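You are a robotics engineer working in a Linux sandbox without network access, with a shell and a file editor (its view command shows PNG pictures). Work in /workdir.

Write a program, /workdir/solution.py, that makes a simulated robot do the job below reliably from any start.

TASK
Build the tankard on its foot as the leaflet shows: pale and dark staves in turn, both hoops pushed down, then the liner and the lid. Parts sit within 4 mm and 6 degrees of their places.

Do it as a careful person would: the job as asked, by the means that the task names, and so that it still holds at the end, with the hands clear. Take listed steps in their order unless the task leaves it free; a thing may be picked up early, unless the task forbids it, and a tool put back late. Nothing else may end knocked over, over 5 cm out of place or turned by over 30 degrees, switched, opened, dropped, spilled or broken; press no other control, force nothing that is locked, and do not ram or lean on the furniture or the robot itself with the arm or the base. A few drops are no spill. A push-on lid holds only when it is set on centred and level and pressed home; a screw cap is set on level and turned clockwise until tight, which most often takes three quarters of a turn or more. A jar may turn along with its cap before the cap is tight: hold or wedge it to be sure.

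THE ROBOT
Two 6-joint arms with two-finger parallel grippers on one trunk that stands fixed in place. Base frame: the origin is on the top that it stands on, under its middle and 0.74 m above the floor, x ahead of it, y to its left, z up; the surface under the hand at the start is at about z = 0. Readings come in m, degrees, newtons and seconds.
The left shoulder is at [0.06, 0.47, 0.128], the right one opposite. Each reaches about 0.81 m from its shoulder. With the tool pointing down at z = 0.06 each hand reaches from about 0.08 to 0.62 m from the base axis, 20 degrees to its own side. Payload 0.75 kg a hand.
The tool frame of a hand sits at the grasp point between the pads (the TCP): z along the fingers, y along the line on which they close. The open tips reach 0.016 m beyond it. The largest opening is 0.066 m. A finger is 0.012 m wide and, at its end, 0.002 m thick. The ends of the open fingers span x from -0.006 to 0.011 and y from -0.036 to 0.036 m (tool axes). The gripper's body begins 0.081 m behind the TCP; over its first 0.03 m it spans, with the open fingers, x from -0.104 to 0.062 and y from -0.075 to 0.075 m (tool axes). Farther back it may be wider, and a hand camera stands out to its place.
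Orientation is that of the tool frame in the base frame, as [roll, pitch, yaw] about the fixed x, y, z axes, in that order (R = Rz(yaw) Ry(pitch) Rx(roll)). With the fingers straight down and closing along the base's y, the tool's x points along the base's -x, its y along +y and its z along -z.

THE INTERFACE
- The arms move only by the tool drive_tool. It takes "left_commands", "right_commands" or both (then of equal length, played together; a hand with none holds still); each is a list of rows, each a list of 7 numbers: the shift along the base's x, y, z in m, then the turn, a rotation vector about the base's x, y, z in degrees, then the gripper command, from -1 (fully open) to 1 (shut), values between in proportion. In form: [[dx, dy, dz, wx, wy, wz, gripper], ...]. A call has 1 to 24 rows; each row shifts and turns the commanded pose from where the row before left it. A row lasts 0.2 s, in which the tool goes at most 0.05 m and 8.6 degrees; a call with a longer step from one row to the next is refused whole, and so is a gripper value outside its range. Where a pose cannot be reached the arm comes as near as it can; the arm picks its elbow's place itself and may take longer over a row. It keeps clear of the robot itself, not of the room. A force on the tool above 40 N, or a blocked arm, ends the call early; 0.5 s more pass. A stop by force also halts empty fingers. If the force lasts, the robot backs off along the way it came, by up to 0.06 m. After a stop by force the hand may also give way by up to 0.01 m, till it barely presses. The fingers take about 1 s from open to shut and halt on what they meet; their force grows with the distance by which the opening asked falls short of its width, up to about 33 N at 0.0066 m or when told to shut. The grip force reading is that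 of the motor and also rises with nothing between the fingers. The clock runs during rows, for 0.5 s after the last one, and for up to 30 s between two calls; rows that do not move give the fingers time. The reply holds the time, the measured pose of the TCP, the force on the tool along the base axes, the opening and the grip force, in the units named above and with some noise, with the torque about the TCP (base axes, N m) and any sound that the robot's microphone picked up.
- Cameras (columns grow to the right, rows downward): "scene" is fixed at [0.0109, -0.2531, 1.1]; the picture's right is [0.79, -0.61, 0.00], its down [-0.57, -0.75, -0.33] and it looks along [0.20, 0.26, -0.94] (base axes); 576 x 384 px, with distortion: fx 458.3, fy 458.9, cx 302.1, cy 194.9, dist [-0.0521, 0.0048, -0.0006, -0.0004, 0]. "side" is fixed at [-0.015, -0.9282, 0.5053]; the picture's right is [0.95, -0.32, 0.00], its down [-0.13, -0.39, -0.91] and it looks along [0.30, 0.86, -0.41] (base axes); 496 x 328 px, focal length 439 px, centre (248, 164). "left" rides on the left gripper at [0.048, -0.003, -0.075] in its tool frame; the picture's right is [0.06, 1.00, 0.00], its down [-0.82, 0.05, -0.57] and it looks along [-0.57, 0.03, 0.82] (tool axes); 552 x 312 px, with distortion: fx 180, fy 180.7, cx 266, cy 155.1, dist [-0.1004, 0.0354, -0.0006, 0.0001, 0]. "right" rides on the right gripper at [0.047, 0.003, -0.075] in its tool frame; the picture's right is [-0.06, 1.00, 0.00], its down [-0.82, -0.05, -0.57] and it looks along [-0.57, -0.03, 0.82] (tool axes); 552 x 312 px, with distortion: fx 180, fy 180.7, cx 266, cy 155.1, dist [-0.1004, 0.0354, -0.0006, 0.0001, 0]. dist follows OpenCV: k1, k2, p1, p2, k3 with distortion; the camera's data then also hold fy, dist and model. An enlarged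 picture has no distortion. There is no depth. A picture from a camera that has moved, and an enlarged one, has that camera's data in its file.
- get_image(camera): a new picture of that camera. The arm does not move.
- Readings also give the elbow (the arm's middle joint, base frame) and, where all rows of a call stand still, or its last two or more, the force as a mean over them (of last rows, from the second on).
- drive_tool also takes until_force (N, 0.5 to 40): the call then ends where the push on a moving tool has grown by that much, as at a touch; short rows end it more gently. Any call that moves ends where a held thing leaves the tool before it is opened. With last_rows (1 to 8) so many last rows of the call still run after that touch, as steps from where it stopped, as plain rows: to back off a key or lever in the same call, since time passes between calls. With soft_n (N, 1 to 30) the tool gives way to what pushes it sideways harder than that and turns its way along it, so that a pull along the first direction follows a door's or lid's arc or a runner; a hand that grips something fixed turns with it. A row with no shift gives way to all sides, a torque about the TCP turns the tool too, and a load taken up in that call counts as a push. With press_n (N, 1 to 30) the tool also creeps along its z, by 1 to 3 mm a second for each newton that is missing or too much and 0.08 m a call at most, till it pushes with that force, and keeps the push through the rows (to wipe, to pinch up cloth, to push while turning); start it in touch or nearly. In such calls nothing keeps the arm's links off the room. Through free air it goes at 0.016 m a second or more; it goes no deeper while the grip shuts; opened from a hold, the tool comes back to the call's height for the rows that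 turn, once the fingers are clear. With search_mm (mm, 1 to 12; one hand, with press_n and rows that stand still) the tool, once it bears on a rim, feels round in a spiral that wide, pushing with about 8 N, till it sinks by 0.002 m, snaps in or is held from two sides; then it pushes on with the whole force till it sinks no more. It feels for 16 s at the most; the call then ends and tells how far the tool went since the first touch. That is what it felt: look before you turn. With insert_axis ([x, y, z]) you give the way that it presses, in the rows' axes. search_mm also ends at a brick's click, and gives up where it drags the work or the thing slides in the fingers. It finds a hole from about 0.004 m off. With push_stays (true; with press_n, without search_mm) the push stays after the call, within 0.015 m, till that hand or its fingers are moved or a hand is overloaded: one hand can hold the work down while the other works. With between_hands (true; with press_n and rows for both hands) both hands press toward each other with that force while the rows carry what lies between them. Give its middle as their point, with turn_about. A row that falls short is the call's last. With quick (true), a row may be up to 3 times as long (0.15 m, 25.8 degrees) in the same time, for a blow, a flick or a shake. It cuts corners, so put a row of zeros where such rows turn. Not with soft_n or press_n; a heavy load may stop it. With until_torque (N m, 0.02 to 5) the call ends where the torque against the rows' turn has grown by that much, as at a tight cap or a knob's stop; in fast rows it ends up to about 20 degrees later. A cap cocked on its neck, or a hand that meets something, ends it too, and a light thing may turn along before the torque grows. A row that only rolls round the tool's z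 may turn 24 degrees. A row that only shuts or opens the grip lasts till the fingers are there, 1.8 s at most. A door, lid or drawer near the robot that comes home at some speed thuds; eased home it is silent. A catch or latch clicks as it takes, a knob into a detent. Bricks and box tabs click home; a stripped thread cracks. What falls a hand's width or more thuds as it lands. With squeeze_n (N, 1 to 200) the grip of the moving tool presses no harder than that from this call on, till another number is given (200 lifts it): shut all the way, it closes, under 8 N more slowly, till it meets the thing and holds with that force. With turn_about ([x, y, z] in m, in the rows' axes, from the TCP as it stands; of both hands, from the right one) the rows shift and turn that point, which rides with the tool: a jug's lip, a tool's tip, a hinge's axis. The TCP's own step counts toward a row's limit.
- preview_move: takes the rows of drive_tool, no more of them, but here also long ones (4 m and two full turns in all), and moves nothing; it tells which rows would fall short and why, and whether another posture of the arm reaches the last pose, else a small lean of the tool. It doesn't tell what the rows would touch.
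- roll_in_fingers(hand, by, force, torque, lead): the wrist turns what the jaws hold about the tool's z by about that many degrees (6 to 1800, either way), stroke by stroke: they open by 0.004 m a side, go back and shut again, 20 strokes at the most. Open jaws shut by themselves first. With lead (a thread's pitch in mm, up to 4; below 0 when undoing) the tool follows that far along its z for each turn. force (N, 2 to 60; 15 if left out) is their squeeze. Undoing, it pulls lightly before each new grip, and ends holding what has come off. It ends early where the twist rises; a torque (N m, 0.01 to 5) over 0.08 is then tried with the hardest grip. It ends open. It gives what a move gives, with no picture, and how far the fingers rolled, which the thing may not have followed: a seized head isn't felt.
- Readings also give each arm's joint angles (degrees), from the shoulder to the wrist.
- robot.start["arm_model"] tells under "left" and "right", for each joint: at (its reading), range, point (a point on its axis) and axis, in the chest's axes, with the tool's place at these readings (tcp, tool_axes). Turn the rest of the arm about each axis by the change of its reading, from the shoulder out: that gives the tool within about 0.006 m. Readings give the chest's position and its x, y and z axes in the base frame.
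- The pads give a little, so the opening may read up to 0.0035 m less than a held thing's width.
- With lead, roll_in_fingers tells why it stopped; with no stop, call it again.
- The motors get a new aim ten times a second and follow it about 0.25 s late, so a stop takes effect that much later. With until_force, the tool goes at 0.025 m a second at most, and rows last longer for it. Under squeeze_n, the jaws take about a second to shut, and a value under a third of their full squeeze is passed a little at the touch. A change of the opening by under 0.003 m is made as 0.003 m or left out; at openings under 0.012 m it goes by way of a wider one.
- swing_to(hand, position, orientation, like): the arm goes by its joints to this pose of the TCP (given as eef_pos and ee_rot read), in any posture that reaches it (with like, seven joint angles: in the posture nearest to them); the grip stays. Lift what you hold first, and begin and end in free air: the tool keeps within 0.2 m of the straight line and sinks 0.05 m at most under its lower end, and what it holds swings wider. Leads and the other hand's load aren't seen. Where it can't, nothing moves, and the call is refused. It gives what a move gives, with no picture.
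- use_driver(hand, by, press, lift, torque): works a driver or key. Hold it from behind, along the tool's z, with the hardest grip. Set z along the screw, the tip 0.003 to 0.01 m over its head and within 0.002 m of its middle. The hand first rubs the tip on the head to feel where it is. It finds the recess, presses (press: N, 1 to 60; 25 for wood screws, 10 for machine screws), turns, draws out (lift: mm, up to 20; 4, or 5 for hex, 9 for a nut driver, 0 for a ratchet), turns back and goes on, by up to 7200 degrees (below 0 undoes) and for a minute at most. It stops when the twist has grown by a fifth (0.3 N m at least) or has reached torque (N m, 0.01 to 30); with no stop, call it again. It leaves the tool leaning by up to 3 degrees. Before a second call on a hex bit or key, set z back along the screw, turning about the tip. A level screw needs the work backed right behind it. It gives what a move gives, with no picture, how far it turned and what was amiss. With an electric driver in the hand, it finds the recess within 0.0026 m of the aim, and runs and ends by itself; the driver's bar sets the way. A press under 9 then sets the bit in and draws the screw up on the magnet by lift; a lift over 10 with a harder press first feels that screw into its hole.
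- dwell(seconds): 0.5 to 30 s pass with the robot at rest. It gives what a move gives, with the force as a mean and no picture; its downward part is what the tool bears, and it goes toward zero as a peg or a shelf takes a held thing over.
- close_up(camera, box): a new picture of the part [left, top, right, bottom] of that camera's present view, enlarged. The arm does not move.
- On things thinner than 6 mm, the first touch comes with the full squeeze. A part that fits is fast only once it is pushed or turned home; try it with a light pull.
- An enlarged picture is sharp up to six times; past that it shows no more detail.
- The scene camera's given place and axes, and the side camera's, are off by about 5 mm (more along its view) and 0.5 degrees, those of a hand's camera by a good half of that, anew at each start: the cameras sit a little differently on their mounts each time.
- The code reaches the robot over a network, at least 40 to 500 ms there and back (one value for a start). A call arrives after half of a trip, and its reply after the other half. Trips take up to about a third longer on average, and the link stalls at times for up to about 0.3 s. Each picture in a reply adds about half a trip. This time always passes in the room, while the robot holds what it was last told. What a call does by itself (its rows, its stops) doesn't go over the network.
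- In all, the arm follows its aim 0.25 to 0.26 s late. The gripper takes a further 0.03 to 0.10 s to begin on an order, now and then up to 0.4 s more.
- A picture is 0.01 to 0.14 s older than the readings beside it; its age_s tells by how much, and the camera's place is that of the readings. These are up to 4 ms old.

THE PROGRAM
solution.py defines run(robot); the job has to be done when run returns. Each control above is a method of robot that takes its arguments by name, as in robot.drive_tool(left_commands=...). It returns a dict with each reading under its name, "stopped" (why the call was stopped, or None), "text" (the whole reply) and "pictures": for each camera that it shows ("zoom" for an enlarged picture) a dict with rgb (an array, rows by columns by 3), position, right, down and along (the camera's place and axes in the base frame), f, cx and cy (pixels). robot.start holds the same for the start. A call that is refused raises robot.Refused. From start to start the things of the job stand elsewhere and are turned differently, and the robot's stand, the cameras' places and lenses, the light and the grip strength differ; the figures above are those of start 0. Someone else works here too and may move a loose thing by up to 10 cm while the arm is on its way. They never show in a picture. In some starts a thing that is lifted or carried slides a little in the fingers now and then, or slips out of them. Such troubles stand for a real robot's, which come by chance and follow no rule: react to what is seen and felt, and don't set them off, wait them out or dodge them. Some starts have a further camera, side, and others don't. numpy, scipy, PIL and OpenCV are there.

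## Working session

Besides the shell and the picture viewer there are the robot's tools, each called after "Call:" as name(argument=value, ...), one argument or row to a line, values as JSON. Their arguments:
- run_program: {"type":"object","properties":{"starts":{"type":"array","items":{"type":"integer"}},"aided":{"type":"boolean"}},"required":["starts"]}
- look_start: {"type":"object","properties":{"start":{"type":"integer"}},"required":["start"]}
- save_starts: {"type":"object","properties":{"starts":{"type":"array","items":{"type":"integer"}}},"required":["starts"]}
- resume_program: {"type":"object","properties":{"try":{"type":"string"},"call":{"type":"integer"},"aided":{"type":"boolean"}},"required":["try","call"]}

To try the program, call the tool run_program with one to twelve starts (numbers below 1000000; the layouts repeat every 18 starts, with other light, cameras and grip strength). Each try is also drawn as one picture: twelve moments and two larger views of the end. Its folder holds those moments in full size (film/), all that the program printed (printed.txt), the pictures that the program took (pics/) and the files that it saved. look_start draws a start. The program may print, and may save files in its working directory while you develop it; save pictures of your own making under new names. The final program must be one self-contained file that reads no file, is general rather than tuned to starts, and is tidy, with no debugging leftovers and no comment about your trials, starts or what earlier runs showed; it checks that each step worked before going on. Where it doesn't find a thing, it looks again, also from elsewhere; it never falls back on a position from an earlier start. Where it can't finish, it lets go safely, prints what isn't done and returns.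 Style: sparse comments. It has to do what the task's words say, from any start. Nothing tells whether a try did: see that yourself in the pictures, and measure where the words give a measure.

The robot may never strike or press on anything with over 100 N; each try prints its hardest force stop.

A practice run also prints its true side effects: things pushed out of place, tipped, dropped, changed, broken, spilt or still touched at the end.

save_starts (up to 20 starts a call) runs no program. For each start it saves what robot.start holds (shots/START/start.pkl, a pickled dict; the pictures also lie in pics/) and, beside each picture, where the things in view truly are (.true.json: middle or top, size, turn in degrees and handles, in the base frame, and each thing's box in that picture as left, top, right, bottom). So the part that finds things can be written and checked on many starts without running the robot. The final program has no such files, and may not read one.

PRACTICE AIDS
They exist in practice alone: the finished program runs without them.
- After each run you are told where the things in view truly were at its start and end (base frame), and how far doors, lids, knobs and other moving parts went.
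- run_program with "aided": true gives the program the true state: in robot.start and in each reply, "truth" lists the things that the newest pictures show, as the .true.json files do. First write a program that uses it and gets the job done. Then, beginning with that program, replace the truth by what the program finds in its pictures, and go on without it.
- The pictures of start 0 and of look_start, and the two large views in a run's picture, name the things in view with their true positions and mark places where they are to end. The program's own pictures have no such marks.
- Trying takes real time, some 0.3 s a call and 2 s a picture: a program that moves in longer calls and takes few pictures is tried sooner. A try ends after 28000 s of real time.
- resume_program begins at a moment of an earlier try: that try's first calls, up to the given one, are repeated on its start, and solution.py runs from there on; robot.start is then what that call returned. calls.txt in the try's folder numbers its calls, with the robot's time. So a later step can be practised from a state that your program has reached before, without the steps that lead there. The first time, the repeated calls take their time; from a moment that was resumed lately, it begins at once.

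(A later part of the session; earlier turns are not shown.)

```bash
cd /workdir; cat src/a_math.py src/b_vision.py src/c_jig.py
```

```text
"""Builds the stave tankard on its foot with two arms.

All planning is done in the frame of the jig (origin on the bench under the
middle of the foot). The hand cameras measure where each hand truly is by
fitting the jig's edges, and a filter turns that into a calibration of the arm.
"""
import itertools
from types import SimpleNamespace

import cv2
import numpy as np
from scipy.ndimage import gaussian_filter1d
from scipy.spatial import ConvexHull
from scipy.spatial.transform import Rotation

rad = np.radians
deg = np.degrees
norm = np.linalg.norm
UP = np.array([0.0, 0.0, 1.0])
DOWN = np.diag([-1.0, 1.0, -1.0])


class Trouble(Exception):
    """A step did not work."""


class Lost(Trouble):
    """A thing is not where it was thought to be."""


# ---------------------------------------------------------------- geometry

def turn(v):
    return cv2.Rodrigues(np.asarray(v, float))[0]


def turn_of(R):
    v = 0.5 * np.array([R[2, 1] - R[1, 2], R[0, 2] - R[2, 0], R[1, 0] - R[0, 1]])
    s, c = norm(v), 0.5 * (np.trace(R) - 1)
    if c < -0.9:
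        return Rotation.from_matrix(R).as_rotvec()
    return v * (np.arctan2(s, c) / s if s > 1e-9 else 1.0)


def rx(a):
    c, s = np.cos(a), np.sin(a)
    return np.array([[1, 0, 0], [0, c, -s], [0, s, c]])


def ry(a):
    c, s = np.cos(a), np.sin(a)
    return np.array([[c, 0, s], [0, 1, 0], [-s, 0, c]])


def rz(a):
    c, s = np.cos(a), np.sin(a)
    return np.array([[c, -s, 0], [s, c, 0], [0, 0, 1]])


def pose(p=(0, 0, 0), R=np.eye(3)):
    T = np.eye(4)
    T[:3, :3], T[:3, 3] = R, p
    return T


def inv(T):
    return pose(-T[:3, :3].T @ T[:3, 3], T[:3, :3].T)


def apply(T, P):
    return np.asarray(P, float) @ T[:3, :3].T + T[:3, 3]


def twist(x):
    return pose(x[:3], turn(x[3:]))


def twist_of(T):
    return np.r_[T[:3, 3], turn_of(T[:3, :3])]


def moved(T, d):
    return pose(T[:3, 3] + d, T[:3, :3])


def raised(T, dz):
    return moved(T, UP * dz)


def unit(v):
    v = np.asarray(v, float)
    return v / (norm(v, axis=-1, keepdims=True) + 1e-12)


def wrap(a):
    return (a + np.pi) % (2 * np.pi) - np.pi


def polar(r, a, z=0.0):
    return np.array([r * np.cos(a), r * np.sin(a), z])


def lean(T):
    return np.arccos(np.clip(T[2, 2], -1, 1))


def heading(T):
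    return np.arctan2(T[1, 0], T[0, 0])


# ------------------------------------------------------------------ vision

class View:
    """One picture with its lens. Points are given in the camera's frame."""

    def __init__(self, picture):
        self.rgb = np.asarray(picture["rgb"]).astype(np.float32)
        self.f = np.array([picture["f"], picture.get("fy", picture["f"])], float)
        self.c = np.array([picture["cx"], picture["cy"]], float) - 0.5
        self.dist = np.asarray(picture.get("dist", np.zeros(5)), float)
        self.size = np.array(self.rgb.shape[1::-1])
        u, _, v = np.linalg.svd(np.array([picture[k] for k in ("right", "down", "along")]).T)
        self.told = pose(picture["position"], u @ v)

    def pixels(self, X):
        xy = X[..., :2] / np.maximum(X[..., 2:], 1e-3)
        if self.dist.any():
            xy = np.clip(xy, -3, 3)
            x, y = xy[..., 0], xy[..., 1]
            k1, k2, p1, p2 = self.dist[:4]
            r = x * x + y * y
            k = 1 + k1 * r + k2 * r * r
            xy = np.stack([x * k + 2 * p1 * x * y + p2 * (r + 2 * x * x),
                           y * k + p1 * (r + 2 * y * y) + 2 * p2 * x * y], -1)
        return xy * self.f + self.c

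    def shows(self, X, border=3):
        uv = self.pixels(X)
        return (X[..., 2] > 0.02) & np.all((uv > border) & (uv < self.size - 1 - border), -1)

    def colours(self, uv, image=None):
        uv = np.clip(uv, -5, 5000).astype(np.float32)
        flat = uv.reshape(-1, uv.shape[-2], 2)
        out = cv2.remap(self.rgb if image is None else image, flat[..., 0], flat[..., 1],
                        cv2.INTER_LINEAR, borderMode=cv2.BORDER_REPLICATE)
        return out.reshape(uv.shape[:-1] + out.shape[2:])


def greenness(rgb):
    return (rgb[..., 1] - rgb[..., 0]) / (rgb[..., 1] + rgb[..., 0] + 20)


# What changes across an edge, from its inner side to its outer side.
ANY, GREEN_INSIDE, GREEN_OUTSIDE, DARK_INSIDE, DARK_OUTSIDE, BRASS_INSIDE = range(6)
CONTRAST = np.array([[0, 0, 0], [1, -1, 0], [-1, 1, 0], [1, 0, 0], [-1, 0, 0], [-0.35, -0.3, 1.2]], np.float32)


def line(a, b, n, kind=ANY):
    """Edge samples, as rows of point, direction and kind; the inside lies to the left."""
    a, b = np.asarray(a, float), np.asarray(b, float)
    s = (np.arange(n)[:, None] + 0.5) / n
    return np.c_[a + s * (b - a), np.tile(unit(b - a), (n, 1)), np.full(n, kind)]


def circle(r, z, n, kind=ANY):
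    a = np.arange(n) * 2 * np.pi / n
    c, s = np.cos(a), np.sin(a)
    return np.c_[r * c, r * s, np.full(n, z), -s, c, np.zeros(n), np.full(n, kind)]


def placed(T, edges):
    return np.c_[apply(T, edges[:, :3]), edges[:, 3:6] @ T[:3, :3].T, edges[:, 6]]


def solid(T, corners):
    """The convex hull of some points of a thing at T, as a test of which points it hides from an eye."""
    planes = np.unique(ConvexHull(corners).equations.round(7), axis=0) @ inv(T)

    def hides(P, eye):
        rate = (P - eye) @ planes[:, :3].T
        t = -(planes[:, :3] @ eye + planes[:, 3]) / np.where(np.abs(rate) < 1e-9, 1e-9, rate)
        return np.where(rate < 0, t, 0).max(1).clip(0) < np.where(rate < 0, 1, t).min(1).clip(None, 1)
    return hides


def unhidden(edges, eye, solids, T=np.eye(4)):
    """Those edges of a thing at T that lie behind none of the solids."""
    for hides in solids:
        edges = edges[~hides(apply(T, edges[:, :3]), apply(T, eye))]
    return edges


def find_edges(view, T, edges, reach):
    """Looks across each model edge for the nearest strong one in the picture."""
    X = apply(T, edges[:, :3])
    uv = view.pixels(X)
    along = unit(view.pixels(X + 1e-4 * edges[:, 3:6] @ T[:3, :3].T) - uv)
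    across = np.c_[-along[:, 1], along[:, 0]]
    s = np.arange(-reach - 3, reach + 3.01, 0.5)
    spots = uv[:, None] + s[:, None] * across[:, None]
    strip = sum(view.colours(spots + o * along[:, None]) for o in (-1, 0, 1)) / 3
    slope = 2 * gaussian_filter1d(strip, 1.5, axis=1, order=1)
    kind = edges[:, 6].astype(int)
    power = np.where((kind == ANY)[:, None], norm(slope, axis=2) / 1.5, (slope * CONTRAST[kind][:, None]).sum(2))
    peak = np.zeros_like(power)
    peak[:, 6:-6] = power[:, 6:-6] * (power[:, 6:-6] >= np.maximum(power[:, 5:-7], power[:, 7:-5]))
    green = greenness(strip) > 0.025
    peak *= np.where((kind == GREEN_INSIDE)[:, None], np.roll(green, 5, 1), True)
    peak *= np.where((kind == GREEN_OUTSIDE)[:, None], np.roll(green, -5, 1), True)
    k = (np.sqrt(np.maximum(peak, 0)) * np.exp(-0.5 * (s / reach) ** 2)).argmax(1).clip(1, len(s) - 2)
    i = np.arange(len(k))
    a, b, c = power[i, k - 1], power[i, k], power[i, k + 1]
    offset = s[k] + 0.25 * np.clip((a - c) / np.minimum(a - 2 * b + c, -1e-6), -1, 1)
    return uv + offset[:, None] * across, across, peak[i, k] > 3.0


class Fit:
    """Pose T of a thing in the camera's frame, fitted to its edges.

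    model(eye) gives the edges that can be seen from eye. spread is the prior's
    covariance in the thing's own frame.
    """

    def __init__(self, views, model, T, spread, reaches, start=None):
        prior = np.linalg.inv(spread)
        x = np.zeros(6) if start is None else twist_of(inv(T) @ start)
        self.T, self.cov = T @ twist(x), np.linalg.inv(prior)
        self.count, self.share, self.info, self.x = 0, 0.0, np.zeros((6, 6)), x
        for reach in reaches:
            edges = model(inv(self.T)[:3, 3])
            found, total = [], 0
            for view in views:
                seen = edges[view.shows(apply(self.T, edges[:, :3]))]
                if len(seen):
                    uv, across, ok = find_edges(view, self.T, seen, reach)
                    found.append((view, seen[ok, :3], uv[ok], across[ok]))
                    total += len(seen)
            if not sum(len(f[1]) for f in found):
                self.count, self.share = 0, 0.0
                return

            def misses(y):
                M = T @ twist(y)
                return np.concatenate([((v.pixels(apply(M, P)) - uv) * n).sum(1) for v, P, uv, n in found])

            for scale in np.maximum(0.35, reach * np.array([0.4, 0.25, 0.15, 0.12])):
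                r = misses(x)
                J = np.stack([(misses(x + d) - r) / 1e-5 for d in np.eye(6) * 1e-5], 1)
                w = 1 / (1 + (r / scale / 2) ** 2) ** 2 / (1.5 * scale) ** 2
                self.info = J.T @ (J * w[:, None])
                x = x - np.linalg.solve(self.info + prior, J.T @ (w * r) + prior @ x)
            self.T, self.cov = T @ twist(x), np.linalg.inv(self.info + prior)
            self.count = int((np.abs(misses(x)) < 0.8).sum())
            self.share = self.count / total
        self.x = x


def spread_of(shifts, turns, frame=np.eye(4)):
    """Covariance of a pose from deviations in m and degrees, given in a frame that is fixed to the thing."""
    A = np.kron(np.eye(2), frame[:3, :3])
    A[:3, 3:] = np.cross(frame[:3, 3], frame[:3, :3].T).T
    return A @ np.diag(np.r_[np.broadcast_to(shifts, 3), rad(np.broadcast_to(turns, 3))] ** 2) @ A.T


def twists(X):
    M = np.tile(np.eye(4), (len(X), 1, 1))
    M[:, :3, :3], M[:, :3, 3] = Rotation.from_rotvec(X[:, 3:]).as_matrix(), X[:, :3]
    return M


def contrast(views, edges, poses, gap):
    """For each pose, how strongly the pictures change across the edges."""
    total = 0
    for view in views:
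        turned = poses[:, :3, :3].transpose(0, 2, 1)
        X = edges[:, :3] @ turned + poses[:, None, :3, 3]
        uv = view.pixels(X)
        across = unit(view.pixels(X + 1e-4 * edges[:, 3:6] @ turned) - uv)[..., ::-1] * [-gap, gap]
        step = view.colours(uv + across) - view.colours(uv - across)
        kind = edges[:, 6].astype(int)
        power = np.where(kind == ANY, norm(step, axis=2) / 1.5, (step * CONTRAST[kind]).sum(2))
        total = total + (np.tanh(power / 35) * view.shows(X)).mean(1)
    return total


def search(views, model, T, spread, gaps=(5, 3, 2), draws=900):
    """A Fit that first looks all over the prior."""
    rng = np.random.default_rng(0)
    edges = model(inv(T)[:3, 3])
    X, fits = np.zeros((1, 6)), [Fit(views, model, T, spread, (6, 4, 2.5, 2))]
    for k, gap in enumerate(gaps if len(edges) else ()):
        X = X[rng.integers(len(X), size=draws)] + 0.35 ** k * rng.multivariate_normal(np.zeros(6), spread, draws)
        X = X[np.argsort(-contrast(views, edges, T @ twists(X), gap))[:25]]
    fits += [Fit(views, model, T, spread, (5, 3, 2), T @ twist(x)) for x in X[:12:3]]
    return max(fits, key=lambda f: f.count)


def fuse(fits, spread):
    """One step from the prior pose that suits fits from several cameras, none of them trusted too far."""
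    prior = np.linalg.inv(spread)
    info, pull = prior, np.zeros(6)
    for fit in fits:
        depth = np.r_[0.012 * inv(fit.T)[:3, 3], 0, 0, 0]
        soften = np.linalg.inv(9 * np.eye(6) + fit.info @ (spread_of(0.0005, 0.5) + np.outer(depth, depth)))
        info, pull = info + soften @ fit.info, pull + soften @ (fit.info + prior) @ fit.x
    return twist(np.linalg.solve(info, pull))


# ----------------------------------------------------------------- the jig

PLATE_HALF, PLATE_TOP = 0.0698, 0.008
RACK_X, RACK_Y, RACK_HALF, RACK_TOP = 0.005, 0.145, (0.1448, 0.0179), 0.0197
FOOT_RADIUS, RIM_RADIUS, RIM_TOP = 0.0562, 0.0482, 0.0233
BOSS_RADIUS, BOSS_TOP = 0.0345, 0.0241
STAND, STAND_RADIUS, STAND_SHOULDER, STAND_TOP = np.array([-0.035, -0.262, 0]), 0.0493, 0.059, 0.07


def block_outline(middle, half, top, eye, pitch):
    corners = np.array([[-1, -1], [1, -1], [1, 1], [-1, 1]]) * half + middle
    out = []
    for a, b in zip(corners, np.roll(corners, -1, 0)):
        faces_eye = (b - a)[1] * (eye[0] - a[0]) - (b - a)[0] * (eye[1] - a[1]) > 0
        z = 0.0012 if faces_eye else top
        out.append(line([*a, z], [*b, z], round(norm(b - a) / pitch), GREEN_INSIDE))
    return np.vstack(out)


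def jig_edges(eye):
    rim = circle(FOOT_RADIUS, RIM_TOP, 60, GREEN_OUTSIDE)
    side = line([BOSS_RADIUS, -0.007, BOSS_TOP], [BOSS_RADIUS, 0.007, BOSS_TOP], 4, DARK_OUTSIDE)
    return np.vstack(
        [block_outline([0, 0], PLATE_HALF, PLATE_TOP, eye, 0.005),
         rim[(rim[:, :2] * (eye[:2] - rim[:, :2])).sum(1) < -0.0003],
         circle(RIM_RADIUS, RIM_TOP, 48, DARK_INSIDE)]
        + [block_outline([RACK_X, y], RACK_HALF, RACK_TOP, eye, 0.005) for y in (RACK_Y, -RACK_Y)]
        + [placed(pose(R=rz(rad(30 * k))), side) for k in range(12)])


def jig_patches(margin):
    """Points on the jig's green tops, and points on what is not green beside them."""
    x, y = [g.ravel() for g in np.mgrid[-0.2:0.201:0.008, -0.2:0.201:0.008]]
    rack = np.maximum(np.abs(x - RACK_X) - RACK_HALF[0], np.abs(np.abs(y) - RACK_Y) - RACK_HALF[1])
    plate = np.maximum(np.maximum(np.abs(x), np.abs(y)) - PLATE_HALF, FOOT_RADIUS - np.hypot(x, y))
    gap = np.minimum(rack, plate)
    P = np.c_[x, y, np.where(rack < plate, RACK_TOP, PLATE_TOP)]
    return P[gap < -0.001], P[(gap > 0.005) & (gap < margin)]


def jig_scores(view, poses):
    """How well the green in the picture matches the jig at each of these poses in the camera's frame."""
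    green = cv2.GaussianBlur(np.clip(greenness(view.rgb) / 0.05, 0, 1), (0, 0), 1.5)
    inside, outside = jig_patches(0.02)
    P = np.vstack([inside, outside])
    weight = np.r_[np.full(len(inside), 1 / len(inside)), np.full(len(outside), -1 / len(outside))]
    out = []
    for chunk in np.array_split(np.array(poses), len(poses) // 200 + 1):
        X = P @ chunk[:, :3, :3].transpose(0, 2, 1) + chunk[:, None, :3, 3]
        out.append((view.colours(view.pixels(X), green) * view.shows(X, 0)) @ weight)
    return np.concatenate(out)


def find_jig(view):
    """The jig's pose in the base frame from a picture, and how well it matched."""
    to_camera = inv(view.told)
    best = np.array([0.33, 0.0, 0.0])
    for span, step in (((0.2, 0.2, 0.2), (0.016, 0.016, 0.1)), ((0.016, 0.016, 0.06), (0.004, 0.004, 0.02))):
        grid = best + np.array(list(itertools.product(*[np.arange(-a, a + 1e-6, d) for a, d in zip(span, step)])))
        scores = jig_scores(view, [to_camera @ pose([x, y, 0], rz(a)) for x, y, a in grid])
        best = grid[scores.argmax()]
    return pose([best[0], best[1], 0], rz(best[2])), scores.max()


# The fingertips' outline in the tool's frame.
TIP_Z, TIP_X, OPEN = 0.016, 0.0035, 0.066
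TIPS = np.array([TIP_X, 0, TIP_Z])


def finger_edges(eye):
    near, far, w = 0.0085, -0.0014, OPEN / 2
    one = np.vstack([line([far, w, TIP_Z], [near, w, TIP_Z], 8, DARK_INSIDE),
                     line([far - 0.0037, w, -0.006], [far - 0.0003, w, 0.014], 10, DARK_INSIDE),
                     line([near, w + 0.0032, 0.015], [near, w + 0.0185, 0.002], 10, DARK_INSIDE)])
    return np.vstack([one * [1, 1, 1, -1, -1, -1, 1], one * [1, -1, 1, 1, -1, 1, 1]])


def finger_corners(width, side, length=0.097):
    s = np.array([0, length]).repeat(4)
    x, back = np.tile([-1, 1], 4), np.tile([0, 0, 1, 1], 2)
    return np.c_[TIP_X + x * (0.005 + 0.28 * s), side * (width / 2 + 0.02 * s + back * (0.002 + 0.33 * s)), TIP_Z - s]


def between(corners, pairs, n):
    return np.vstack([np.linspace(corners[a], corners[b], n) for a, b in pairs])


def hand_points(width):
    """Points on the outside of the hand, in the tool's frame."""
    fingers = [between(finger_corners(width, s), [(k, k + 4) for k in range(4)], 7) for s in (1, -1)]
    body = [[x, y, -0.081] for x in np.linspace(-0.104, 0.062, 7) for y in np.linspace(-0.075, 0.075, 6)]
    camera = [[x, y, z] for x, z in ((0.036, -0.066), (0.07, -0.058), (0.085, -0.08)) for y in (-0.025, 0, 0.025)]
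    wrist = [polar(0.055, a, -0.2) for a in np.arange(6) * np.pi / 3]
    return np.vstack(fingers + [body, camera, wrist])
```

```bash
cd /workdir; cat src/c_parts.py src/c_shapes.py src/c_spot.py src/c_task.py
```

```text
# --------------------------------------------------------------- the parts

SLOT_RADIUS, GROOVE_FLOOR, RACK_STAVE = 0.0348, 0.008, (0.138, 0.004)
STAVE_LENGTH, STAVE_HALF, TOP_TAPER = 0.125, 0.0092, 0.0006
# A stave's frame lies under the middle of its flat inner face, with x outward.
# Its three sections: thickness, from, to.
STAVE_SECTIONS = ((0.013, 0.002, 0.036), (0.011, 0.036, 0.096), (0.009, 0.096, 0.119))


def stave_point(thickness, angle, z):
    return polar(SLOT_RADIUS + thickness, angle, z) - [SLOT_RADIUS, 0, 0]


STAVE_CORE = np.array([stave_point(t, a, z) for a in (-0.25, 0.25) for t, z in
                       ((0.0015, 0), (0.012, 0), (0.0085, 0.118), (0.006, 0.1247), (0.002, 0.1247))])


def rack_place(side, k):
    return pose([RACK_X + (k - 2.5) * 0.045, side * RACK_STAVE[0], RACK_STAVE[1]], rz(side * np.pi / 2))


def slot_place(angle):
    return pose(polar(SLOT_RADIUS, rad(angle), GROOVE_FLOOR), rz(rad(angle)))


def stave_edges(eye):
    half, top, out = rad(15), STAVE_LENGTH, []
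    sight = eye[:2] + [SLOT_RADIUS, 0]
    facing = np.arctan2(sight[1], sight[0])
    for s in (1, -1):
        def across(inner, outer, z, n):
            return line(stave_point(inner, s * half, z), stave_point(outer, s * half, z), n)

        def upright(thickness, angle, low, high):
            return line(stave_point(thickness, angle, low + 0.002), stave_point(thickness, angle, high - 0.001),
                        int((high - low) / 0.004))

        side = np.sin(s * facing - half) > 0
        if side or eye[0] < 0:
            out.append(upright(0.0012, s * half, 0.002, 0.119))
        for thickness, low, high in STAVE_SECTIONS:
            graze = np.arccos(min(1, (SLOT_RADIUS + thickness) / norm(sight)))
            if side or abs(wrap(s * half - facing)) < graze:
                out.append(upright(thickness, s * half, low, high))
            elif abs(wrap(facing + s * graze)) < half:
                out.append(upright(thickness, facing + s * graze, low, high))
        if side:
            out += [across(0.0025, 0.012, 0.002, 12), across(0.0116, 0.0124, 0.036, 4), across(0.0095, 0.01, 0.096, 4)]
        out.append(across(0.0025, 0.0058, top, 8) - [0, s * TOP_TAPER, 0, 0, 0, 0, 0])
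    rim = [stave_point(0.0064, a, top) for a in np.linspace(-0.22, 0.22, 5)]
    out += [line(a, b, 2) for a, b in zip(rim, rim[1:])] + [line([0.0006, -0.008, top], [0.0006, 0.008, top], 8)]
    return np.vstack(out)


class Profile:
    """A counterclockwise outline in mm in the x-z plane, turned about z or, given a half width, drawn out along y."""
    CELL, LOW = 0.0005, np.array([-0.1, -0.1])

    def __init__(self, outline, kind, half=None):
        self.corners, self.kind, self.half = np.array(outline) / 1000, kind, half
        self.sides = np.roll(self.corners, -1, 0) - self.corners
        self.normals = unit(self.sides[:, ::-1] * [1, -1])
        self.raster = np.zeros((500, 500), np.uint8)
        cv2.fillPoly(self.raster, [np.round((self.corners - self.LOW) / self.CELL).astype(np.int32)], 1)
        self.raster = cv2.erode(self.raster, np.ones((3, 3), np.uint8))
        rows = []
        for (x, z), (dx, dz), before, after in zip(self.corners, self.sides, np.roll(self.normals, 1, 0), self.normals):
            convex = before[0] * after[1] > before[1] * after[0]
            before, after = np.insert(before, 1, 0), np.insert(after, 1, 0)
            if half:
                n = int(np.hypot(dx, dz) / 0.002)
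                rows += [np.r_[e, after, 0, s, 0] for s in (1, -1)
                         for e in line([x, s * half, z], [x + dx, s * half, z + dz], n, kind)]
                rows += [np.r_[e, before, after] for e in line([x, -half, z], [x, half, z], 6 * convex, kind)]
            elif convex and x > 0:
                turns = [rz(a) for a in np.linspace(0, 2 * np.pi, int(x / 0.0005), endpoint=False)]
                rows += [np.r_[R @ [x, 0, z], R[:, 1], kind, R @ before, R @ after] for R in turns]
        self.rows = np.array(rows)

    def holds(self, P):
        x = P[..., 0] if self.half else np.hypot(P[..., 0], P[..., 1])
        i, j = (np.round((v + 0.1) / self.CELL).astype(int).clip(0, 499) for v in (P[..., 2], x))
        return (self.raster[i, j] > 0) & (np.abs(P[..., 1]) < (self.half or 1) - self.CELL)

    def outline(self, eye):
        """The edges at which the surface turns away from the eye, with the body to their left."""
        first, second, sight = self.rows[:, 7:10], self.rows[:, 10:], eye - self.rows[:, :3]
        turning = (first * sight).sum(1) * (second * sight).sum(1) < 0
        edges, outward = [self.rows[turning, :7]], [(first + second)[turning]]
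        for (r, z), (dr, dz) in zip(self.corners, self.sides):
            graze = (r + dr / dz * (eye[2] - z)) / norm(eye[:2]) if dz > 0.003 and not self.half else 1
            for a in np.arctan2(eye[1], eye[0]) + np.array([1, -1]) * np.arccos(graze) if abs(graze) < 1 else ():
                edges.append(line(polar(r, a, z), polar(r + dr, a, z + dz), int(dz / 0.003), self.kind))
                outward.append(np.tile(polar(dz, a, -dr), (len(edges[-1]), 1)))
        edges = np.vstack(edges)
        edges[:, 3:6] *= np.sign((np.cross(edges[:, 3:6], eye - edges[:, :3]) * np.vstack(outward)).sum(1))[:, None]
        return edges


class Shape:
    def __init__(self, *profiles, creases=np.zeros((0, 7))):
        self.profiles, self.creases = profiles, creases
        points = np.vstack([p.rows[:, :3] for p in profiles])
        self.points = points[np.unique(np.round(points / 0.012), axis=0, return_index=True)[1]]
        self.middle = (points.min(0) + points.max(0)) / 2
        self.size = norm(points - self.middle, axis=1).max()

    def hides(self, P, eye):
        way = unit(eye - P)
        nearest = ((self.middle - P) * way).sum(1, keepdims=True)
        near = norm(P + nearest * way - self.middle, axis=1) < self.size
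        reach = (nearest[near] + np.arange(-self.size, self.size, 0.002)).clip(0.003)
        out = np.zeros(len(P), bool)
        out[near] = np.any([p.holds(P[near, None] + way[near, None] * reach[..., None]).any(1) for p in self.profiles], 0)
        return out

    def solid(self, T):
        return lambda P, eye: self.hides(apply(inv(T), P), apply(inv(T), eye))

    def edges(self, eye):
        edges = np.vstack([p.outline(eye) for p in self.profiles] + [self.creases])
        return edges[~self.hides(edges[:, :3], eye)]


def band(inner, outer, height=16):
    return Profile([(inner, 1), (inner + 1, 0), (outer - 1, 0), (outer, 1), (outer, height - 1), (outer - 1, height),
                    (inner + 1, height), (inner, height - 1)], BRASS_INSIDE)


PLAIN = Shape(band(46.3, 49.3))
HANDLED = Shape(band(44.3, 47.3),
                Profile([(47, 3), (72, 3), (76.5, -2), (76.5, -37), (72, -42), (53.5, -42), (53.5, -53), (76, -53),
                         (88.4, -40.5), (88.4, 3), (77.5, 14.3), (47, 14.3)], ANY, 0.0068))
LINER = Shape(Profile([(0, 0), (31, 0), (33.6, 8), (33.6, 126), (32.6, 127), (31.5, 127), (30.5, 126), (30.5, 4), (0, 4)], ANY),
              creases=circle(0.0305, 0.1262, 60))
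LID = Shape(Profile([(0, 0), (27, 0), (29.5, 8), (39, 8), (39, 14), (8.6, 14), (8.6, 25), (12, 28), (12, 40), (9, 43), (0, 43)], ANY))
STAVE = SimpleNamespace(edges=stave_edges, solid=lambda T: solid(T, STAVE_CORE),
                        points=between(STAVE_CORE, [(0, 4), (1, 2), (5, 9), (6, 7)], 8))


# ----------------------------------------------------- spotting loose parts

BRASS, WALNUT, STEEL = range(3)


def tints(rgb):
    """How much each pixel looks like brass, dark wood and steel."""
    r, g, b = np.moveaxis(np.log(cv2.GaussianBlur(rgb, (0, 0), 0.6) + 12), -1, 0)
    warm = (r - g > 0.1) & (g - b > 0.1)
    yellow = 2 * g - r - b
    yellow = yellow - (np.median(yellow[warm]) if warm.any() else 0)
    steel = (0.3 - (r - b)) / 0.25 * (r < np.log(240))
    return np.dstack([(yellow - 0.05) / 0.3, (-yellow - 0.03) / 0.15 * (r - g > 0.15), steel]).clip(0, 1).astype(np.float32)


def patch(tint, inside, *beside):
    """Points that should show a tint, and groups of points beside them that should not."""
    return tint, [np.asarray(points)[:, :3] for points in (inside, *beside)]


def quarters(r, z):
    return np.split(circle(r, z, 16), 4)


def ring_patch(r):
    return patch(BRASS, np.vstack([circle(r, z, 24) for z in (0.004, 0.012)]), circle(0.015, 0.008, 8), *quarters(r + 0.022, 0.008))


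def disc_patch(tint, r, z):
    return patch(tint, np.vstack([circle(r * k, z, 12) for k in (0.45, 0.85)]), *quarters(r + 0.014, z))


def spot(view, camera, clear, free, part):
    """The likeliest poses of a part at rest, the best first.

    clear tells which points of the camera's frame are not hidden, free where on the bench a part may lie.
    """
    image, cell, rim = tints(view.rgb), 0.004, 35
    x, y = np.mgrid[-0.55:0.42:cell, -0.68:0.68:cell]
    layers = {}

    def layer(k):
        if k not in layers:
            X = apply(inv(camera), np.dstack([x, y, np.full(x.shape, k * cell)]))
            shown = (view.shows(X, 0) & clear(X))[..., None].astype(np.float32)
            layers[k] = np.moveaxis(np.dstack([view.colours(view.pixels(X), image) * shown, shown]), -1, 0).copy()
        return layers[k]

    def mean(points, channel):
        return sum(layer(k)[channel, rim + i:i - rim, rim + j:j - rim] for i, j, k in np.round(points / cell).astype(int)) / len(points)

    def score(T, tint, groups):
        inside, *beside = [apply(T, points) for points in groups]
        return (mean(inside, tint) - np.max([mean(points, tint) for points in beside], 0)).clip(0) ** (1 / len(part.patches))

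    places, out = np.dstack([x, y, 0 * x])[rim:-rim, rim:-rim], []
    for rests in part.rests:
        scores = np.array([np.prod([score(T, *p) for p in part.patches], 0) for T in rests])
        best = scores.max(0) * (norm(places - STAND, axis=2) < 0.012 if rests[0][2, 3] > 0.055 else free(places))
        for _ in range(2):
            i, j = np.unravel_index(best.argmax(), best.shape)
            out.append((best[i, j], moved(rests[scores[:, i, j].argmax()], places[i, j])))
            best[max(0, i - 10):i + 10, max(0, j - 10):j + 10] = 0
    return [T for score, T in sorted(out, key=lambda found: -found[0])[:3] if score > 0.2]


# ------------------------------------------------- how the parts are handled

def pinch(middle, depth, azimuth, tilt):
    """The tool with its shut tips some depth past a point. Its camera is on the side of azimuth, and it leans that way."""
    R = rz(rad(azimuth + 180)) @ DOWN @ ry(-rad(tilt))
    return pose(middle + depth * R[:, 2] - R @ TIPS, R)


def wall_grasps(radius, top, bite, most, places=(0,)):
    return [(tilt, pinch(polar(radius, rad(a), top), bite / np.cos(rad(tilt)), a + azimuth, tilt))
            for a in places for azimuth in (90, -90) for tilt in range(0, most + 1, 5)]


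def headings(step, T=np.eye(4)):
    return [pose(R=rz(rad(a))) @ T for a in range(0, 360, step)]


STAVE_TOP = GROOVE_FLOOR + STAVE_LENGTH
LINER_TOP = BOSS_TOP + 0.127
HANDLE_BAR = np.array([[56, 0, 9], [66, 0, 9], [76, 0, 6], [82, 0, -4], [82, 0, -18], [82, 0, -32], [74, 0, -46], [62, 0, -48]]) / 1000
ROUND, AS_IS = headings(15), [np.eye(4)]

# For each part: how it looks and may lie, its grasps with their costs, the turns that leave it the same,
# the opening before a grasp and the width in it, its place, and at which height and how far it has to enter.
PARTS = {
    "plain hoop": SimpleNamespace(
        shape=PLAIN, side=1, inner=0.0463, patches=[ring_patch(0.0478)], rests=[AS_IS],
        grasps=wall_grasps(0.0478, 0.016, 0.0095, 30), same=ROUND, opening=0.028, width=0.003,
        home=pose(UP * (GROOVE_FLOOR + 0.036)), mouth=STAVE_TOP, depth=0.0015),
    "handle hoop": SimpleNamespace(
        shape=HANDLED, side=-1, inner=0.0443,
        patches=[ring_patch(0.0458), patch(WALNUT, HANDLE_BAR, np.vstack([HANDLE_BAR + [0, y, 0] for y in (-0.03, 0.03)]))],
        rests=[headings(10, T) for T in (pose(UP * 0.0222, ry(rad(-28))), pose(UP * 0.016, rx(np.pi)), pose(UP * 0.061))],
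        grasps=[(abs(tilt - 15), pinch([0.08, 0, 0.003], 0.009, 0, tilt)) for tilt in range(5, 56, 5)],
        same=AS_IS, opening=0.04, width=0.014,
        home=pose(UP * (GROOVE_FLOOR + 0.096), rz(rad(-90))), mouth=STAVE_TOP, depth=0.004),
    "liner": SimpleNamespace(
        shape=LINER, side=1, patches=[disc_patch(STEEL, 0.033, 0.127)], rests=[AS_IS],
        grasps=wall_grasps(0.032, 0.127, 0.0125, 45), same=ROUND, opening=0.026, width=0.003,
        home=pose(UP * BOSS_TOP), mouth=STAVE_TOP, depth=0.005),
    "lid": SimpleNamespace(
        shape=LID, side=-1, patches=[disc_patch(WALNUT, 0.039, 0.012)], rests=[AS_IS],
        grasps=[(tilt, pinch([0, 0, 0.034], 0.009, 0, tilt)) for tilt in range(0, 36, 5)], same=ROUND, opening=0.05, width=0.023,
        home=pose(UP * (LINER_TOP - 0.008)), mouth=LINER_TOP, depth=0.004),
}
```

```bash
cd /workdir; cat src/d_arm.py src/e_bench.py
```

```text
# ---------------------------------------------------------------- the arms

JOINTS = [0, 1, 3, 4, 5, 6]
ROW_SHIFT, ROW_TURN = 0.04, rad(8)
SHOULDER = np.eye(6)[1]
RUN_UP = rad([0.35, 0.5, 0.9, 0.8, 0.9, 0.6])


class Arm:
    """One arm: its kinematics, its calibration against the jig and its moves."""

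    def __init__(self, robot, side):
        self.robot, self.side, self.sign = robot, side, 1 if side == "left" else -1
        # The shape in the fingers, its pose in the tool's frame, and the opening at which it was gripped.
        self.load, self.held, self.gripped = None, None, 0.0
        model = robot.start["arm_model"][side]
        point = np.array(model["point"]) + robot.start["chest position"]
        self.shoulder = point[1]
        self.upper, self.fore = norm(point[3] - point[1]), norm(point[5] - point[3])
        self.hand = norm(np.array(model["tcp"]) + robot.start["chest position"] - point[5])
        self.crook = np.arccos((point[3] - point[1])[2] / self.upper) * np.sign(model["at"][1] + 11) - rad(model["at"][1])
        sense = np.sign(model["axis"][0][2])
        self.sense = np.array([sense, 1, 1, sense, 1, sense])
        self.limits = np.sort(rad(np.array(model["range"])[JOINTS]) * self.sense[:, None], 1)
        self.read(robot.start)
        self.lens = View(robot.start["pictures"][side])
        self.mount = inv(self.told) @ self.lens.told
        self.way = np.zeros(6)
        # How far the command must lead each joint for it to move up, or down.
        self.lead = rad([[0.14, -0.3, -0.1, 0.14, 0.22, 0.2], [-0.14, -1.9, -0.8, -0.14, -0.22, -0.2]])
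        self.command, self.grip = self.forward(self.q - rad([0, 0.87, 0.38, 0, 0, 0])), -1.0
        # Calibration: joint offsets, sag, the camera's seat and the base's place.
        self.jig = np.eye(4)
        self.state = np.zeros(21)
        self.cov = np.diag(np.r_[rad([2, 2, 2.5, 3, 3, 3]), rad([0.3, 0.5, 1.0]), [0.003] * 3, rad([0.4] * 3),
                                 [0.015, 0.015, 0.003], rad([0.4, 0.4, 1.5])] ** 2)
        self.fixed_at = None

    # -- kinematics

    def frames(self, q):
        base = rz(q[0])
        elbow = self.shoulder + base @ ry(q[1] + self.crook)[:, 2] * self.upper
        R = base @ ry(q[1] + q[2])
        wrist = elbow + R[:, 2] * self.fore
        R = R @ rz(q[3]) @ ry(q[4]) @ rz(q[5])
        return elbow, wrist, pose(wrist + R[:, 2] * self.hand, R)

    def forward(self, q):
        return self.frames(q)[2]

    def stretch(self, T):
        return norm(T[:3, 3] - T[:3, 2] * self.hand - self.shoulder)

    def inverse(self, T):
        w = T[:3, 3] - T[:3, 2] * self.hand - self.shoulder
        d, a, b = norm(w), self.upper, self.fore
        bend = np.arccos(np.clip((d * d - a * a - b * b) / (2 * a * b), -1, 1))
        upper = np.arctan2(np.hypot(w[0], w[1]), w[2]) - np.arctan2(b * np.sin(bend), a + b * np.cos(bend))
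        base = np.arctan2(w[1], w[0])
        R = (rz(base) @ ry(upper + bend)).T @ T[:3, :3]
        return np.array([base, upper - self.crook, bend + self.crook, np.arctan2(R[1, 2], R[0, 2]),
                         np.arccos(np.clip(R[2, 2], -1, 1)), np.arctan2(R[2, 1], -R[2, 0])])

    def offsets(self, q, state):
        fore = q[1] + q[2]
        wrist = np.sin(fore) * np.cos(q[4]) + np.cos(fore) * np.sin(q[4]) * np.cos(q[3])
        return state[:6] + [0, state[6] * (np.sin(q[1] + self.crook) + 0.6 * np.sin(fore)),
                            state[7] * np.sin(fore), 0, state[8] * wrist, 0]

    def tool_at(self, q, state=None):
        state = self.state if state is None else state
        return twist(state[15:]) @ inv(self.jig) @ self.forward(q + self.offsets(q, state))

    def seat(self, state=None):
        return self.mount @ twist((self.state if state is None else state)[9:15])

    def tool(self):
        return self.tool_at(self.q)

    def camera(self):
        return self.tool() @ self.seat()

    def joints_for(self, T):
        """The readings at which the tool truly is at T, and how much room is left to the limits."""
        own = self.jig @ inv(twist(self.state[15:])) @ T
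        q = self.inverse(own)
        q = q - self.offsets(q - self.state[:6], self.state)
        span = self.upper + self.fore
        spare = min(span - 0.002 - self.stretch(own), span - 0.002 - self.stretch(self.forward(q)),
                    0.15 * (np.minimum(q - self.limits[:, 0], self.limits[:, 1] - q).min() - rad(2)),
                    0.15 * (q[4] - rad(12)), 0.15 * (q[2] - self.crook - rad(6)))
        return q, spare

    # -- calibration

    def linearised(self, measure):
        T = measure(self.state)
        return T, np.stack([twist_of(inv(T) @ measure(self.state + d)) / 1e-5 for d in np.eye(21) * 1e-5], 1)

    def learn(self, H, fit, floor):
        noise = np.linalg.inv(fit.info + np.eye(6)) + np.diag(floor ** 2)
        plain = np.linalg.solve(fit.info + np.eye(6), np.linalg.inv(fit.cov) @ fit.x)
        gain = self.cov @ H.T @ np.linalg.inv(H @ self.cov @ H.T + noise)
        self.state = self.state + gain @ plain
        self.cov = self.cov - gain @ H @ self.cov

    def seat_camera(self):
        """Finds how the camera sits on the open hand from the fingertips in its picture."""
        view = self.look()
        T, H = self.linearised(lambda s: inv(self.seat(s)))
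        spread = spread_of(0.003, 0.3)
        starts = [T @ pose(d) for d in itertools.product((-0.003, 0, 0.003), repeat=3)]
        fit = max((Fit([view], finger_edges, T, spread, (4, 3, 2), s) for s in starts), key=lambda f: f.count)
        if fit.share > 0.6:
            self.learn(H, fit, np.r_[[0.0002] * 3, [rad(0.1)] * 3])
        return fit.share > 0.6

    def locate(self, views, marks):
        """Corrects the calibration by the fixed edges, marks(eye), in pictures taken from the present pose."""
        if self.fixed_at is not None:
            drift = rad(0.03) + min(0.002 * np.abs(self.q - self.fixed_at).max(), rad(0.1))
            self.cov[:6, :6] += np.eye(6) * drift ** 2
        for _ in range(1 if self.fixed_at is not None else 2):
            T, H = self.linearised(lambda s: inv(self.tool_at(self.q, s) @ self.seat(s)))
            spread = H @ self.cov @ H.T
            fit = Fit(views, marks, T, spread, (5, 3, 2, 1.5))
            if fit.share < 0.55 or self.fixed_at is None:
                wide = spread + spread_of(0.004, 0.7)
                poses = T @ twists(np.random.default_rng(0).multivariate_normal(np.zeros(6), wide, 1500))
                fits = [Fit(views, marks, T, wide, (12, 8, 5, 3, 2), poses[i])
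                        for i in np.argsort(-jig_scores(views[0], poses))[:5]]
                best = max(fits, key=lambda f: f.count)
                fit = best if best.count > 1.15 * fit.count else fit
            if fit.count < 45 or fit.share < 0.35:
                return None
            before = self.cov
            self.learn(H, fit, np.r_[[0.0001] * 3, [rad(0.05)] * 3])
            if self.fixed_at is None:
                self.cov, self.fixed_at = before, self.q
        self.fixed_at = self.q
        return fit

    # -- pictures

    def look(self):
        return View(self.robot.get_image(camera=self.side)["pictures"][self.side])

    def zoom(self, X, margin=6):
        """An enlarged picture round these points of the camera's frame."""
        uv = self.lens.pixels(X)
        half = ((np.ptp(uv, axis=0) / 2 + margin) / self.lens.size).max().clip(0.09, 0.49) * self.lens.size
        middle = ((uv.min(0) + uv.max(0)) / 2).clip(half, self.lens.size - half)
        box = [int(v) for v in np.r_[middle - half, middle + half]]
        return View(self.robot.close_up(camera=self.side, box=box)["pictures"]["zoom"])

    def clear(self, X):
        """Which points of the camera's frame lie ahead of the fingers or between them."""
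        x, y, z = np.moveaxis(X @ self.seat()[:3, :3].T, -1, 0)
        return (x > -0.52 * z) | (np.abs(y) < 5 * self.width * z)

    def solids(self, but=None):
        fingers = [solid(self.tool(), finger_corners(self.width, s)) for s in (1, -1)]
        return fingers + ([self.load.solid(self.tool() @ self.held)] if self.load not in (None, but) else [])

    def points(self):
        """Points on the hand and its load, in the tool's frame."""
        return np.vstack([hand_points(self.width)] + ([apply(self.held, self.load.points)] if self.load else []))

    # -- moves

    def read(self, reply):
        key = self.side + "_"
        self.told = pose(reply[key + "eef_pos"], Rotation.from_euler("xyz", reply[key + "ee_rot"], degrees=True).as_matrix())
        q = rad(np.array(reply[key + "joint angles"])[JOINTS]) * self.sense
        F = self.forward(q)
        J = np.stack([twist_of(inv(F) @ self.forward(q + d)) / 1e-5 for d in np.eye(6) * 1e-5], 1)
        w = np.array([25.0, 25.0, 25.0, 1, 1, 1])[:, None]
        miss = twist_of(inv(F) @ self.told)[:, None]
        self.q = q + np.linalg.solve((J * w).T @ (J * w) + np.eye(6), (J * w).T @ (miss * w))[:, 0]
        self.width = reply[key + "grip_width"]
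        self.force = np.array(reply[key + "contact_force"])
        self.stopped = reply["stopped"]

    def aim(self):
        return self.inverse(self.command)

    def rows_to(self, T):
        shift, spin = T[:3, 3] - self.command[:3, 3], turn_of(T[:3, :3] @ self.command[:3, :3].T)
        n = max(1, int(np.ceil(max(norm(shift) / 0.048, norm(spin) / rad(8.4)))))
        self.command = T
        return [[*map(float, shift / n), *map(float, deg(spin) / n), self.grip]] * n

    def send(self, rows, **options):
        for i in range(0, len(rows), 24):
            self.read(self.robot.drive_tool(**{self.side + "_commands": rows[i:i + 24]}, **options))
            if self.stopped:
                self.command, self.way = self.told, np.zeros(6)
            if self.load and (self.width < 0.4 * self.gripped or "left the tool" in (self.stopped or "")):
                self.load = None
                raise Lost("it slipped out of the fingers")
            if self.stopped:
                return False
        return True

    def still(self, n=1):
        return [[0.0] * 6 + [self.grip]] * n

    def set_grip(self, width, wait=1, **options):
        self.grip = float(np.clip(1 - 2 * width / OPEN, -1, 1))
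        return self.send(self.still(wait), **options)

    def rows_along(self, path, gently):
        """Rows through joint readings, each joint's command leading it across its dead band."""
        rows, at, lead = [], self.q.copy(), self.aim() - self.q
        for q in path:
            go = np.abs(q - at) > rad([0.035, 0.05, 0.05, 0.08, 0.08, 0.15])
            way = np.where(go, np.sign(q - at), self.way)
            usual = np.where(way > 0, self.lead[0], self.lead[1])
            lead = np.where(way != self.way, usual, np.where(go, np.clip(lead, usual - rad(0.5), usual + rad(0.5)), lead))
            if gently and (way != self.way)[1]:
                rows += self.rows_to(self.forward(at + lead))
            self.way, at = way, np.where(go, q, at)
            rows += self.rows_to(self.forward(at + lead))
        return rows

    def follow(self, path, gently=False, rest=1, **options):
        return self.send(self.rows_along(path, gently) + self.still(rest), **options)

    def sunk_to(self, q, point, z):
        """The readings at which the shoulder alone has brought this point of the tool to height z."""
        here, there = (apply(self.tool_at(q + d * SHOULDER), point)[2] for d in (0, 0.01))
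        return q + SHOULDER * 0.01 * (z - here) / (there - here)

    def settle(self, T, point, above, back, tolerance, tries=7):
        """Stops above T so that the shoulder alone will bring this point of the tool down within tolerance.

        The joints stick in very small moves, so they come in with a run-up from back, as often as it takes.
        """
        target = apply(T, point)
        goal = self.sunk_to(self.joints_for(T)[0], point, target[2] + above)
        points, hover = np.array([point, point, (0, 0, 0)]), self.tool_at(goal)
        run_up = self.joints_for(moved(hover, back))[0] - goal
        choices = [np.where(np.abs(run_up) < RUN_UP, RUN_UP * s, run_up) for s in itertools.product((1, -1), repeat=6)]
        run_up = min(choices, key=lambda d: norm(apply(self.tool_at(goal + d), points) - apply(hover, points) - back))
        bias, count, active = np.zeros(6), np.ones(6), np.ones(6, bool)
        for _ in range(tries):
            if not self.follow([np.where(active, goal + bias + s * run_up, self.q) for s in (1, 1, 0.5, 0)], gently=True):
                return False
            miss = apply(self.tool_at(self.sunk_to(self.q, point, target[2])), point) - target
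            ahead, aside = np.abs(miss @ rz(self.q[0])[:, :2]) > tolerance
            note('settle', miss @ rz(self.q[0]) * 1e3, (apply(self.tool(), point) - target)[2] * 1e3, deg(self.q - goal), active * 1)
            if not (ahead or aside):
                return True
            count += active
            bias = bias + active * (goal - self.q).clip(-rad(1), rad(1)) / np.minimum(count, 3)
            active = np.array([aside, ahead, ahead, aside, ahead, aside])
        return False

    def sink(self, point, z, **options):
        q = self.sunk_to(self.q, point, z)
        return self.follow(np.linspace(self.q, q, 2 + int(abs(q - self.q)[1] / rad(0.4)))[1:], gently=True, **options)

    def line(self, A, B, step=ROW_SHIFT):
        """Poses from A to B on a straight line, turning the way that the wrist allows."""
        qa, qb = self.joints_for(A)[0], self.joints_for(B)[0]
        R = B[:3, :3] @ A[:3, :3].T
        yaw = np.arctan2(R[1, 0] - R[0, 1], R[0, 0] + R[1, 1])
        wanted = (qb - qa)[0] - (qb - qa)[5]
        yaw = wanted + wrap(yaw - wanted)
        swing = turn_of(rz(-yaw) @ R)
        shift = B[:3, 3] - A[:3, 3]
        n = max(1, int(np.ceil(max(norm(shift) / step, np.hypot(yaw, norm(swing)) / ROW_TURN))))
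        return [pose(A[:3, 3] + s * shift, rz(s * yaw) @ turn(s * swing) @ A[:3, :3]) for s in np.arange(1, n + 1) / n]

    def through(self, poses, step=ROW_SHIFT):
        out = [self.tool()]
        for T in poses:
            out += self.line(out[-1], T, step)
        return out[1:]

    def go(self, *poses, step=ROW_SHIFT, **options):
        path = [self.joints_for(T) for T in self.through(poses, step)]
        if min(spare for _, spare in path) < -0.004:
            raise Trouble(f"the {self.side} arm cannot reach")
        return self.follow([q for q, _ in path], **options)

    def tools_at(self, Q):
        """The tool's poses for many joint readings at once."""
        Q = Q + self.offsets(self.q, self.state)
        base = Rotation.from_euler("z", Q[:, :1])
        upper = base * Rotation.from_euler("y", Q[:, 1:2] + self.crook)
        fore = base * Rotation.from_euler("y", Q[:, 1:2] + Q[:, 2:3])
        M = np.tile(np.eye(4), (len(Q), 1, 1))
        M[:, :3, :3] = (fore * Rotation.from_euler("ZYZ", Q[:, 3:])).as_matrix()
        M[:, :3, 3] = self.shoulder + upper.apply(UP * self.upper) + fore.apply(UP * self.fore) + M[:, :3, 2] * self.hand
        return twist(self.state[15:]) @ inv(self.jig) @ M

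    def route(self, goal, points, ground):
        """Joint readings from here to goal that keep these points of the tool above the ground."""
        s = np.linspace(0, 1, 31)[:, None]
        bumps = np.maximum(0, 1 - 3 * np.abs(s - [1 / 3, 2 / 3]))
        rng = np.random.default_rng(0)
        width = rad([6, 10, 14, 8, 14, 10])

        def paths(X):
            Q = self.q + s * (goal - self.q) + bumps @ X
            low = np.minimum(self.limits[:, 0] + rad(3), np.minimum(self.q, goal))
            high = np.maximum(self.limits[:, 1] - rad(3), np.maximum(self.q, goal))
            low[[2, 4]] = np.minimum([self.crook + rad(15), rad(15)], np.minimum(self.q, goal)[[2, 4]])
            return Q.clip(low, high)

        def judge(X):
            Q = paths(X)
            M = self.tools_at(Q.reshape(-1, 6))
            depth = ground.depth(points @ M[:, :3, :3].transpose(0, 2, 1) + M[:, None, :3, 3]).max(1).reshape(len(X), -1)
            length = norm(np.diff(Q, axis=1), axis=2).sum(1)
            allowed = np.maximum(0, np.maximum(depth[:, :1] * (1 - 5 * s.T), depth[:, -1:] * (5 * s.T - 4)))
            over = np.maximum(0, depth - allowed)
            return length + 60 * over.sum(1) + 200 * over.max(1), over.max(1)

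        best = np.zeros((1, 2, 6))
        for k in range(24):
            cost, over = judge(best)
            if over[0] < 0.001 and (k == 0 or k % 8 == 0):
                return paths(best[:1])[0]
            X = best[rng.integers(len(best), size=200)] + rng.normal(size=(200, 2, 6)) * width * 0.7 ** (k % 8)
            X = np.concatenate([best, X])
            best = X[np.argsort(judge(X)[0])[:8]]
        if judge(best)[1][0] > 0.005:
            raise Trouble(f"there is no free way for the {self.side} arm")
        return paths(best[:1])[0]

    def travel(self, T, ground):
        """Goes to T round what stands about."""
        goal, spare = self.joints_for(T)
        if spare < -0.004:
            raise Trouble(f"the {self.side} arm cannot reach")
        Q = self.route(goal, self.points(), ground)
        M = self.tools_at(Q)
        steps = np.maximum(np.abs(np.diff(Q, axis=0)).max(1) / rad(7), norm(np.diff(M[:, :3, 3], axis=0), axis=1) / ROW_SHIFT)
        time = np.r_[0, np.cumsum(steps + 1e-6)] / (0.7 if self.load else 1)
        ticks = np.linspace(0, time[-1], int(time[-1]) + 2)
        ticks = np.r_[ticks[1:-1], (ticks[-2] + 3 * ticks[-1]) / 4, ticks[-1]]
        if not self.follow(np.stack([np.interp(ticks, time, q) for q in Q.T], 1), rest=2):
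            raise Trouble(f"the {self.side} arm was stopped on its way")


# --------------------------------------------------------------- the bench

class Ground:
    """Heights of what stands about, grown by a margin. Each block is (points round its outline, top)."""
    CELL, LOW, SIZE = 0.002, np.array([-0.6, -0.7]), (560, 700)

    def __init__(self, blocks, margin):
        self.heights = np.zeros(self.SIZE, np.float32)
        for outline, top in sorted(blocks, key=lambda block: block[1]):
            cells = np.round((np.asarray(outline)[:, :2] - self.LOW) / self.CELL).astype(np.int32)
            cv2.fillConvexPoly(self.heights, cv2.convexHull(cells[:, ::-1].copy()), float(top))
        # Beside a block the ground falls away steeply, so depth also tells how near its side a point is.
        self.near = [self.heights]
        for k in range(round(margin / self.CELL)):
            shape = cv2.MORPH_CROSS if k % 2 == 0 else cv2.MORPH_RECT
            self.near.append(cv2.dilate(self.near[-1], cv2.getStructuringElement(shape, (3, 3))))
        self.near, self.margin = np.stack(self.near, -1), margin

    def cells(self, P):
        return tuple(np.moveaxis(np.round((P[..., :2] - self.LOW) / self.CELL).clip(0, np.array(self.SIZE) - 1).astype(int), -1, 0))

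    def depth(self, P):
        """How far each point is inside the margin; more than the margin means a touch."""
        i, j = self.cells(P)
        z = P[..., 2]
        out = np.zeros(z.shape, np.float32)
        close = self.near[i, j, -1] + self.margin > z
        under = self.near[i[close], j[close]] - z[close][:, None]
        aside = self.CELL * np.arange(self.near.shape[-1])
        out[close] = self.margin - np.maximum(aside, -under).min(1) + 0.3 * np.maximum(under[:, 0], 0)
        return out


def rectangle(x0, x1, y0, y1):
    return np.array([[x0, y0], [x1, y0], [x1, y1], [x0, y1]])


def disc(middle, r):
    return np.asarray(middle)[:2] + circle(r, 0, 16)[:, :2]


def posts(r, top):
    return np.vstack([circle(r, z, 16)[:, :3] for z in (0, top)])


class Bench:
    """What is known of the things on the bench."""

    def __init__(self, jig):
        self.jig = jig
        self.racked = {(side, k): rack_place(side, k) for side in (1, -1) for k in range(6)}
        self.standing, self.loose, self.fitted = {}, {}, {}

    def things(self, but=None):
        staves = [(STAVE, T) for T in (*self.racked.values(), *self.standing.values())]
        parts = [(PARTS[name].shape, T) for name, T in (*self.loose.items(), *self.fitted.items())]
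        return [(shape, T) for shape, T in staves + parts if T is not but]

    def solids(self, but=None):
        return [solid(pose(STAND), posts(STAND_RADIUS - 0.006, STAND_TOP))] + [shape.solid(T) for shape, T in self.things(but)]

    def marks(self, solids):
        """The fixed edges that a camera can see past these further solids."""
        solids = solids + self.solids()
        staves = self.racked or (self.standing if len(self.standing) == 12 else {})

        def model(eye):
            edges = [placed(T, stave_edges(apply(inv(T), eye))[::3]) for T in staves.values()]
            return unhidden(np.vstack([jig_edges(eye)] + [e[e[:, 2] > BOSS_TOP] for e in edges]), eye, solids)
        return model

    def ground(self, margin, but=None, more=()):
        base = inv(self.jig)
        blocks = [(disc([0, 0], FOOT_RADIUS), BOSS_TOP), (rectangle(-0.07, 0.07, -0.07, 0.07), PLATE_TOP),
                  (disc(STAND, STAND_RADIUS), STAND_TOP), (disc(base[:3, 3], 0.065), 1.2)]
        for side in (1, -1):
            mount = apply(base, [0.06, 0.47 * side, 0])
            blocks += [(rectangle(-0.14, 0.15, side * RACK_Y - 0.018, side * RACK_Y + 0.018), RACK_TOP),
                       (disc(mount, 0.11), 0.04), (disc(mount, 0.065), 0.2), (rectangle(-0.6, 0.5, side * 0.56, side * 0.7), 0.12)]
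        # The leaflet leans back behind the jig; the next kit lies to the left.
        blocks += [(rectangle(0.155 + d, 0.5, -0.215, 0.215), 1.65 * (d + 0.02)) for d in np.arange(0, 0.17, 0.02)]
        blocks += [(rectangle(-0.13, 0.14, 0.39, 0.7), 0.05), (rectangle(0.14, 0.5, 0.47, 0.7), 0.3), (rectangle(0.37, 0.5, -0.7, 0.7), 0.5)]
        things = [apply(T, shape.points) for shape, T in self.things(but)]
        return Ground(blocks + [(points, points[:, 2].max()) for points in (*things, *more)], margin)
```

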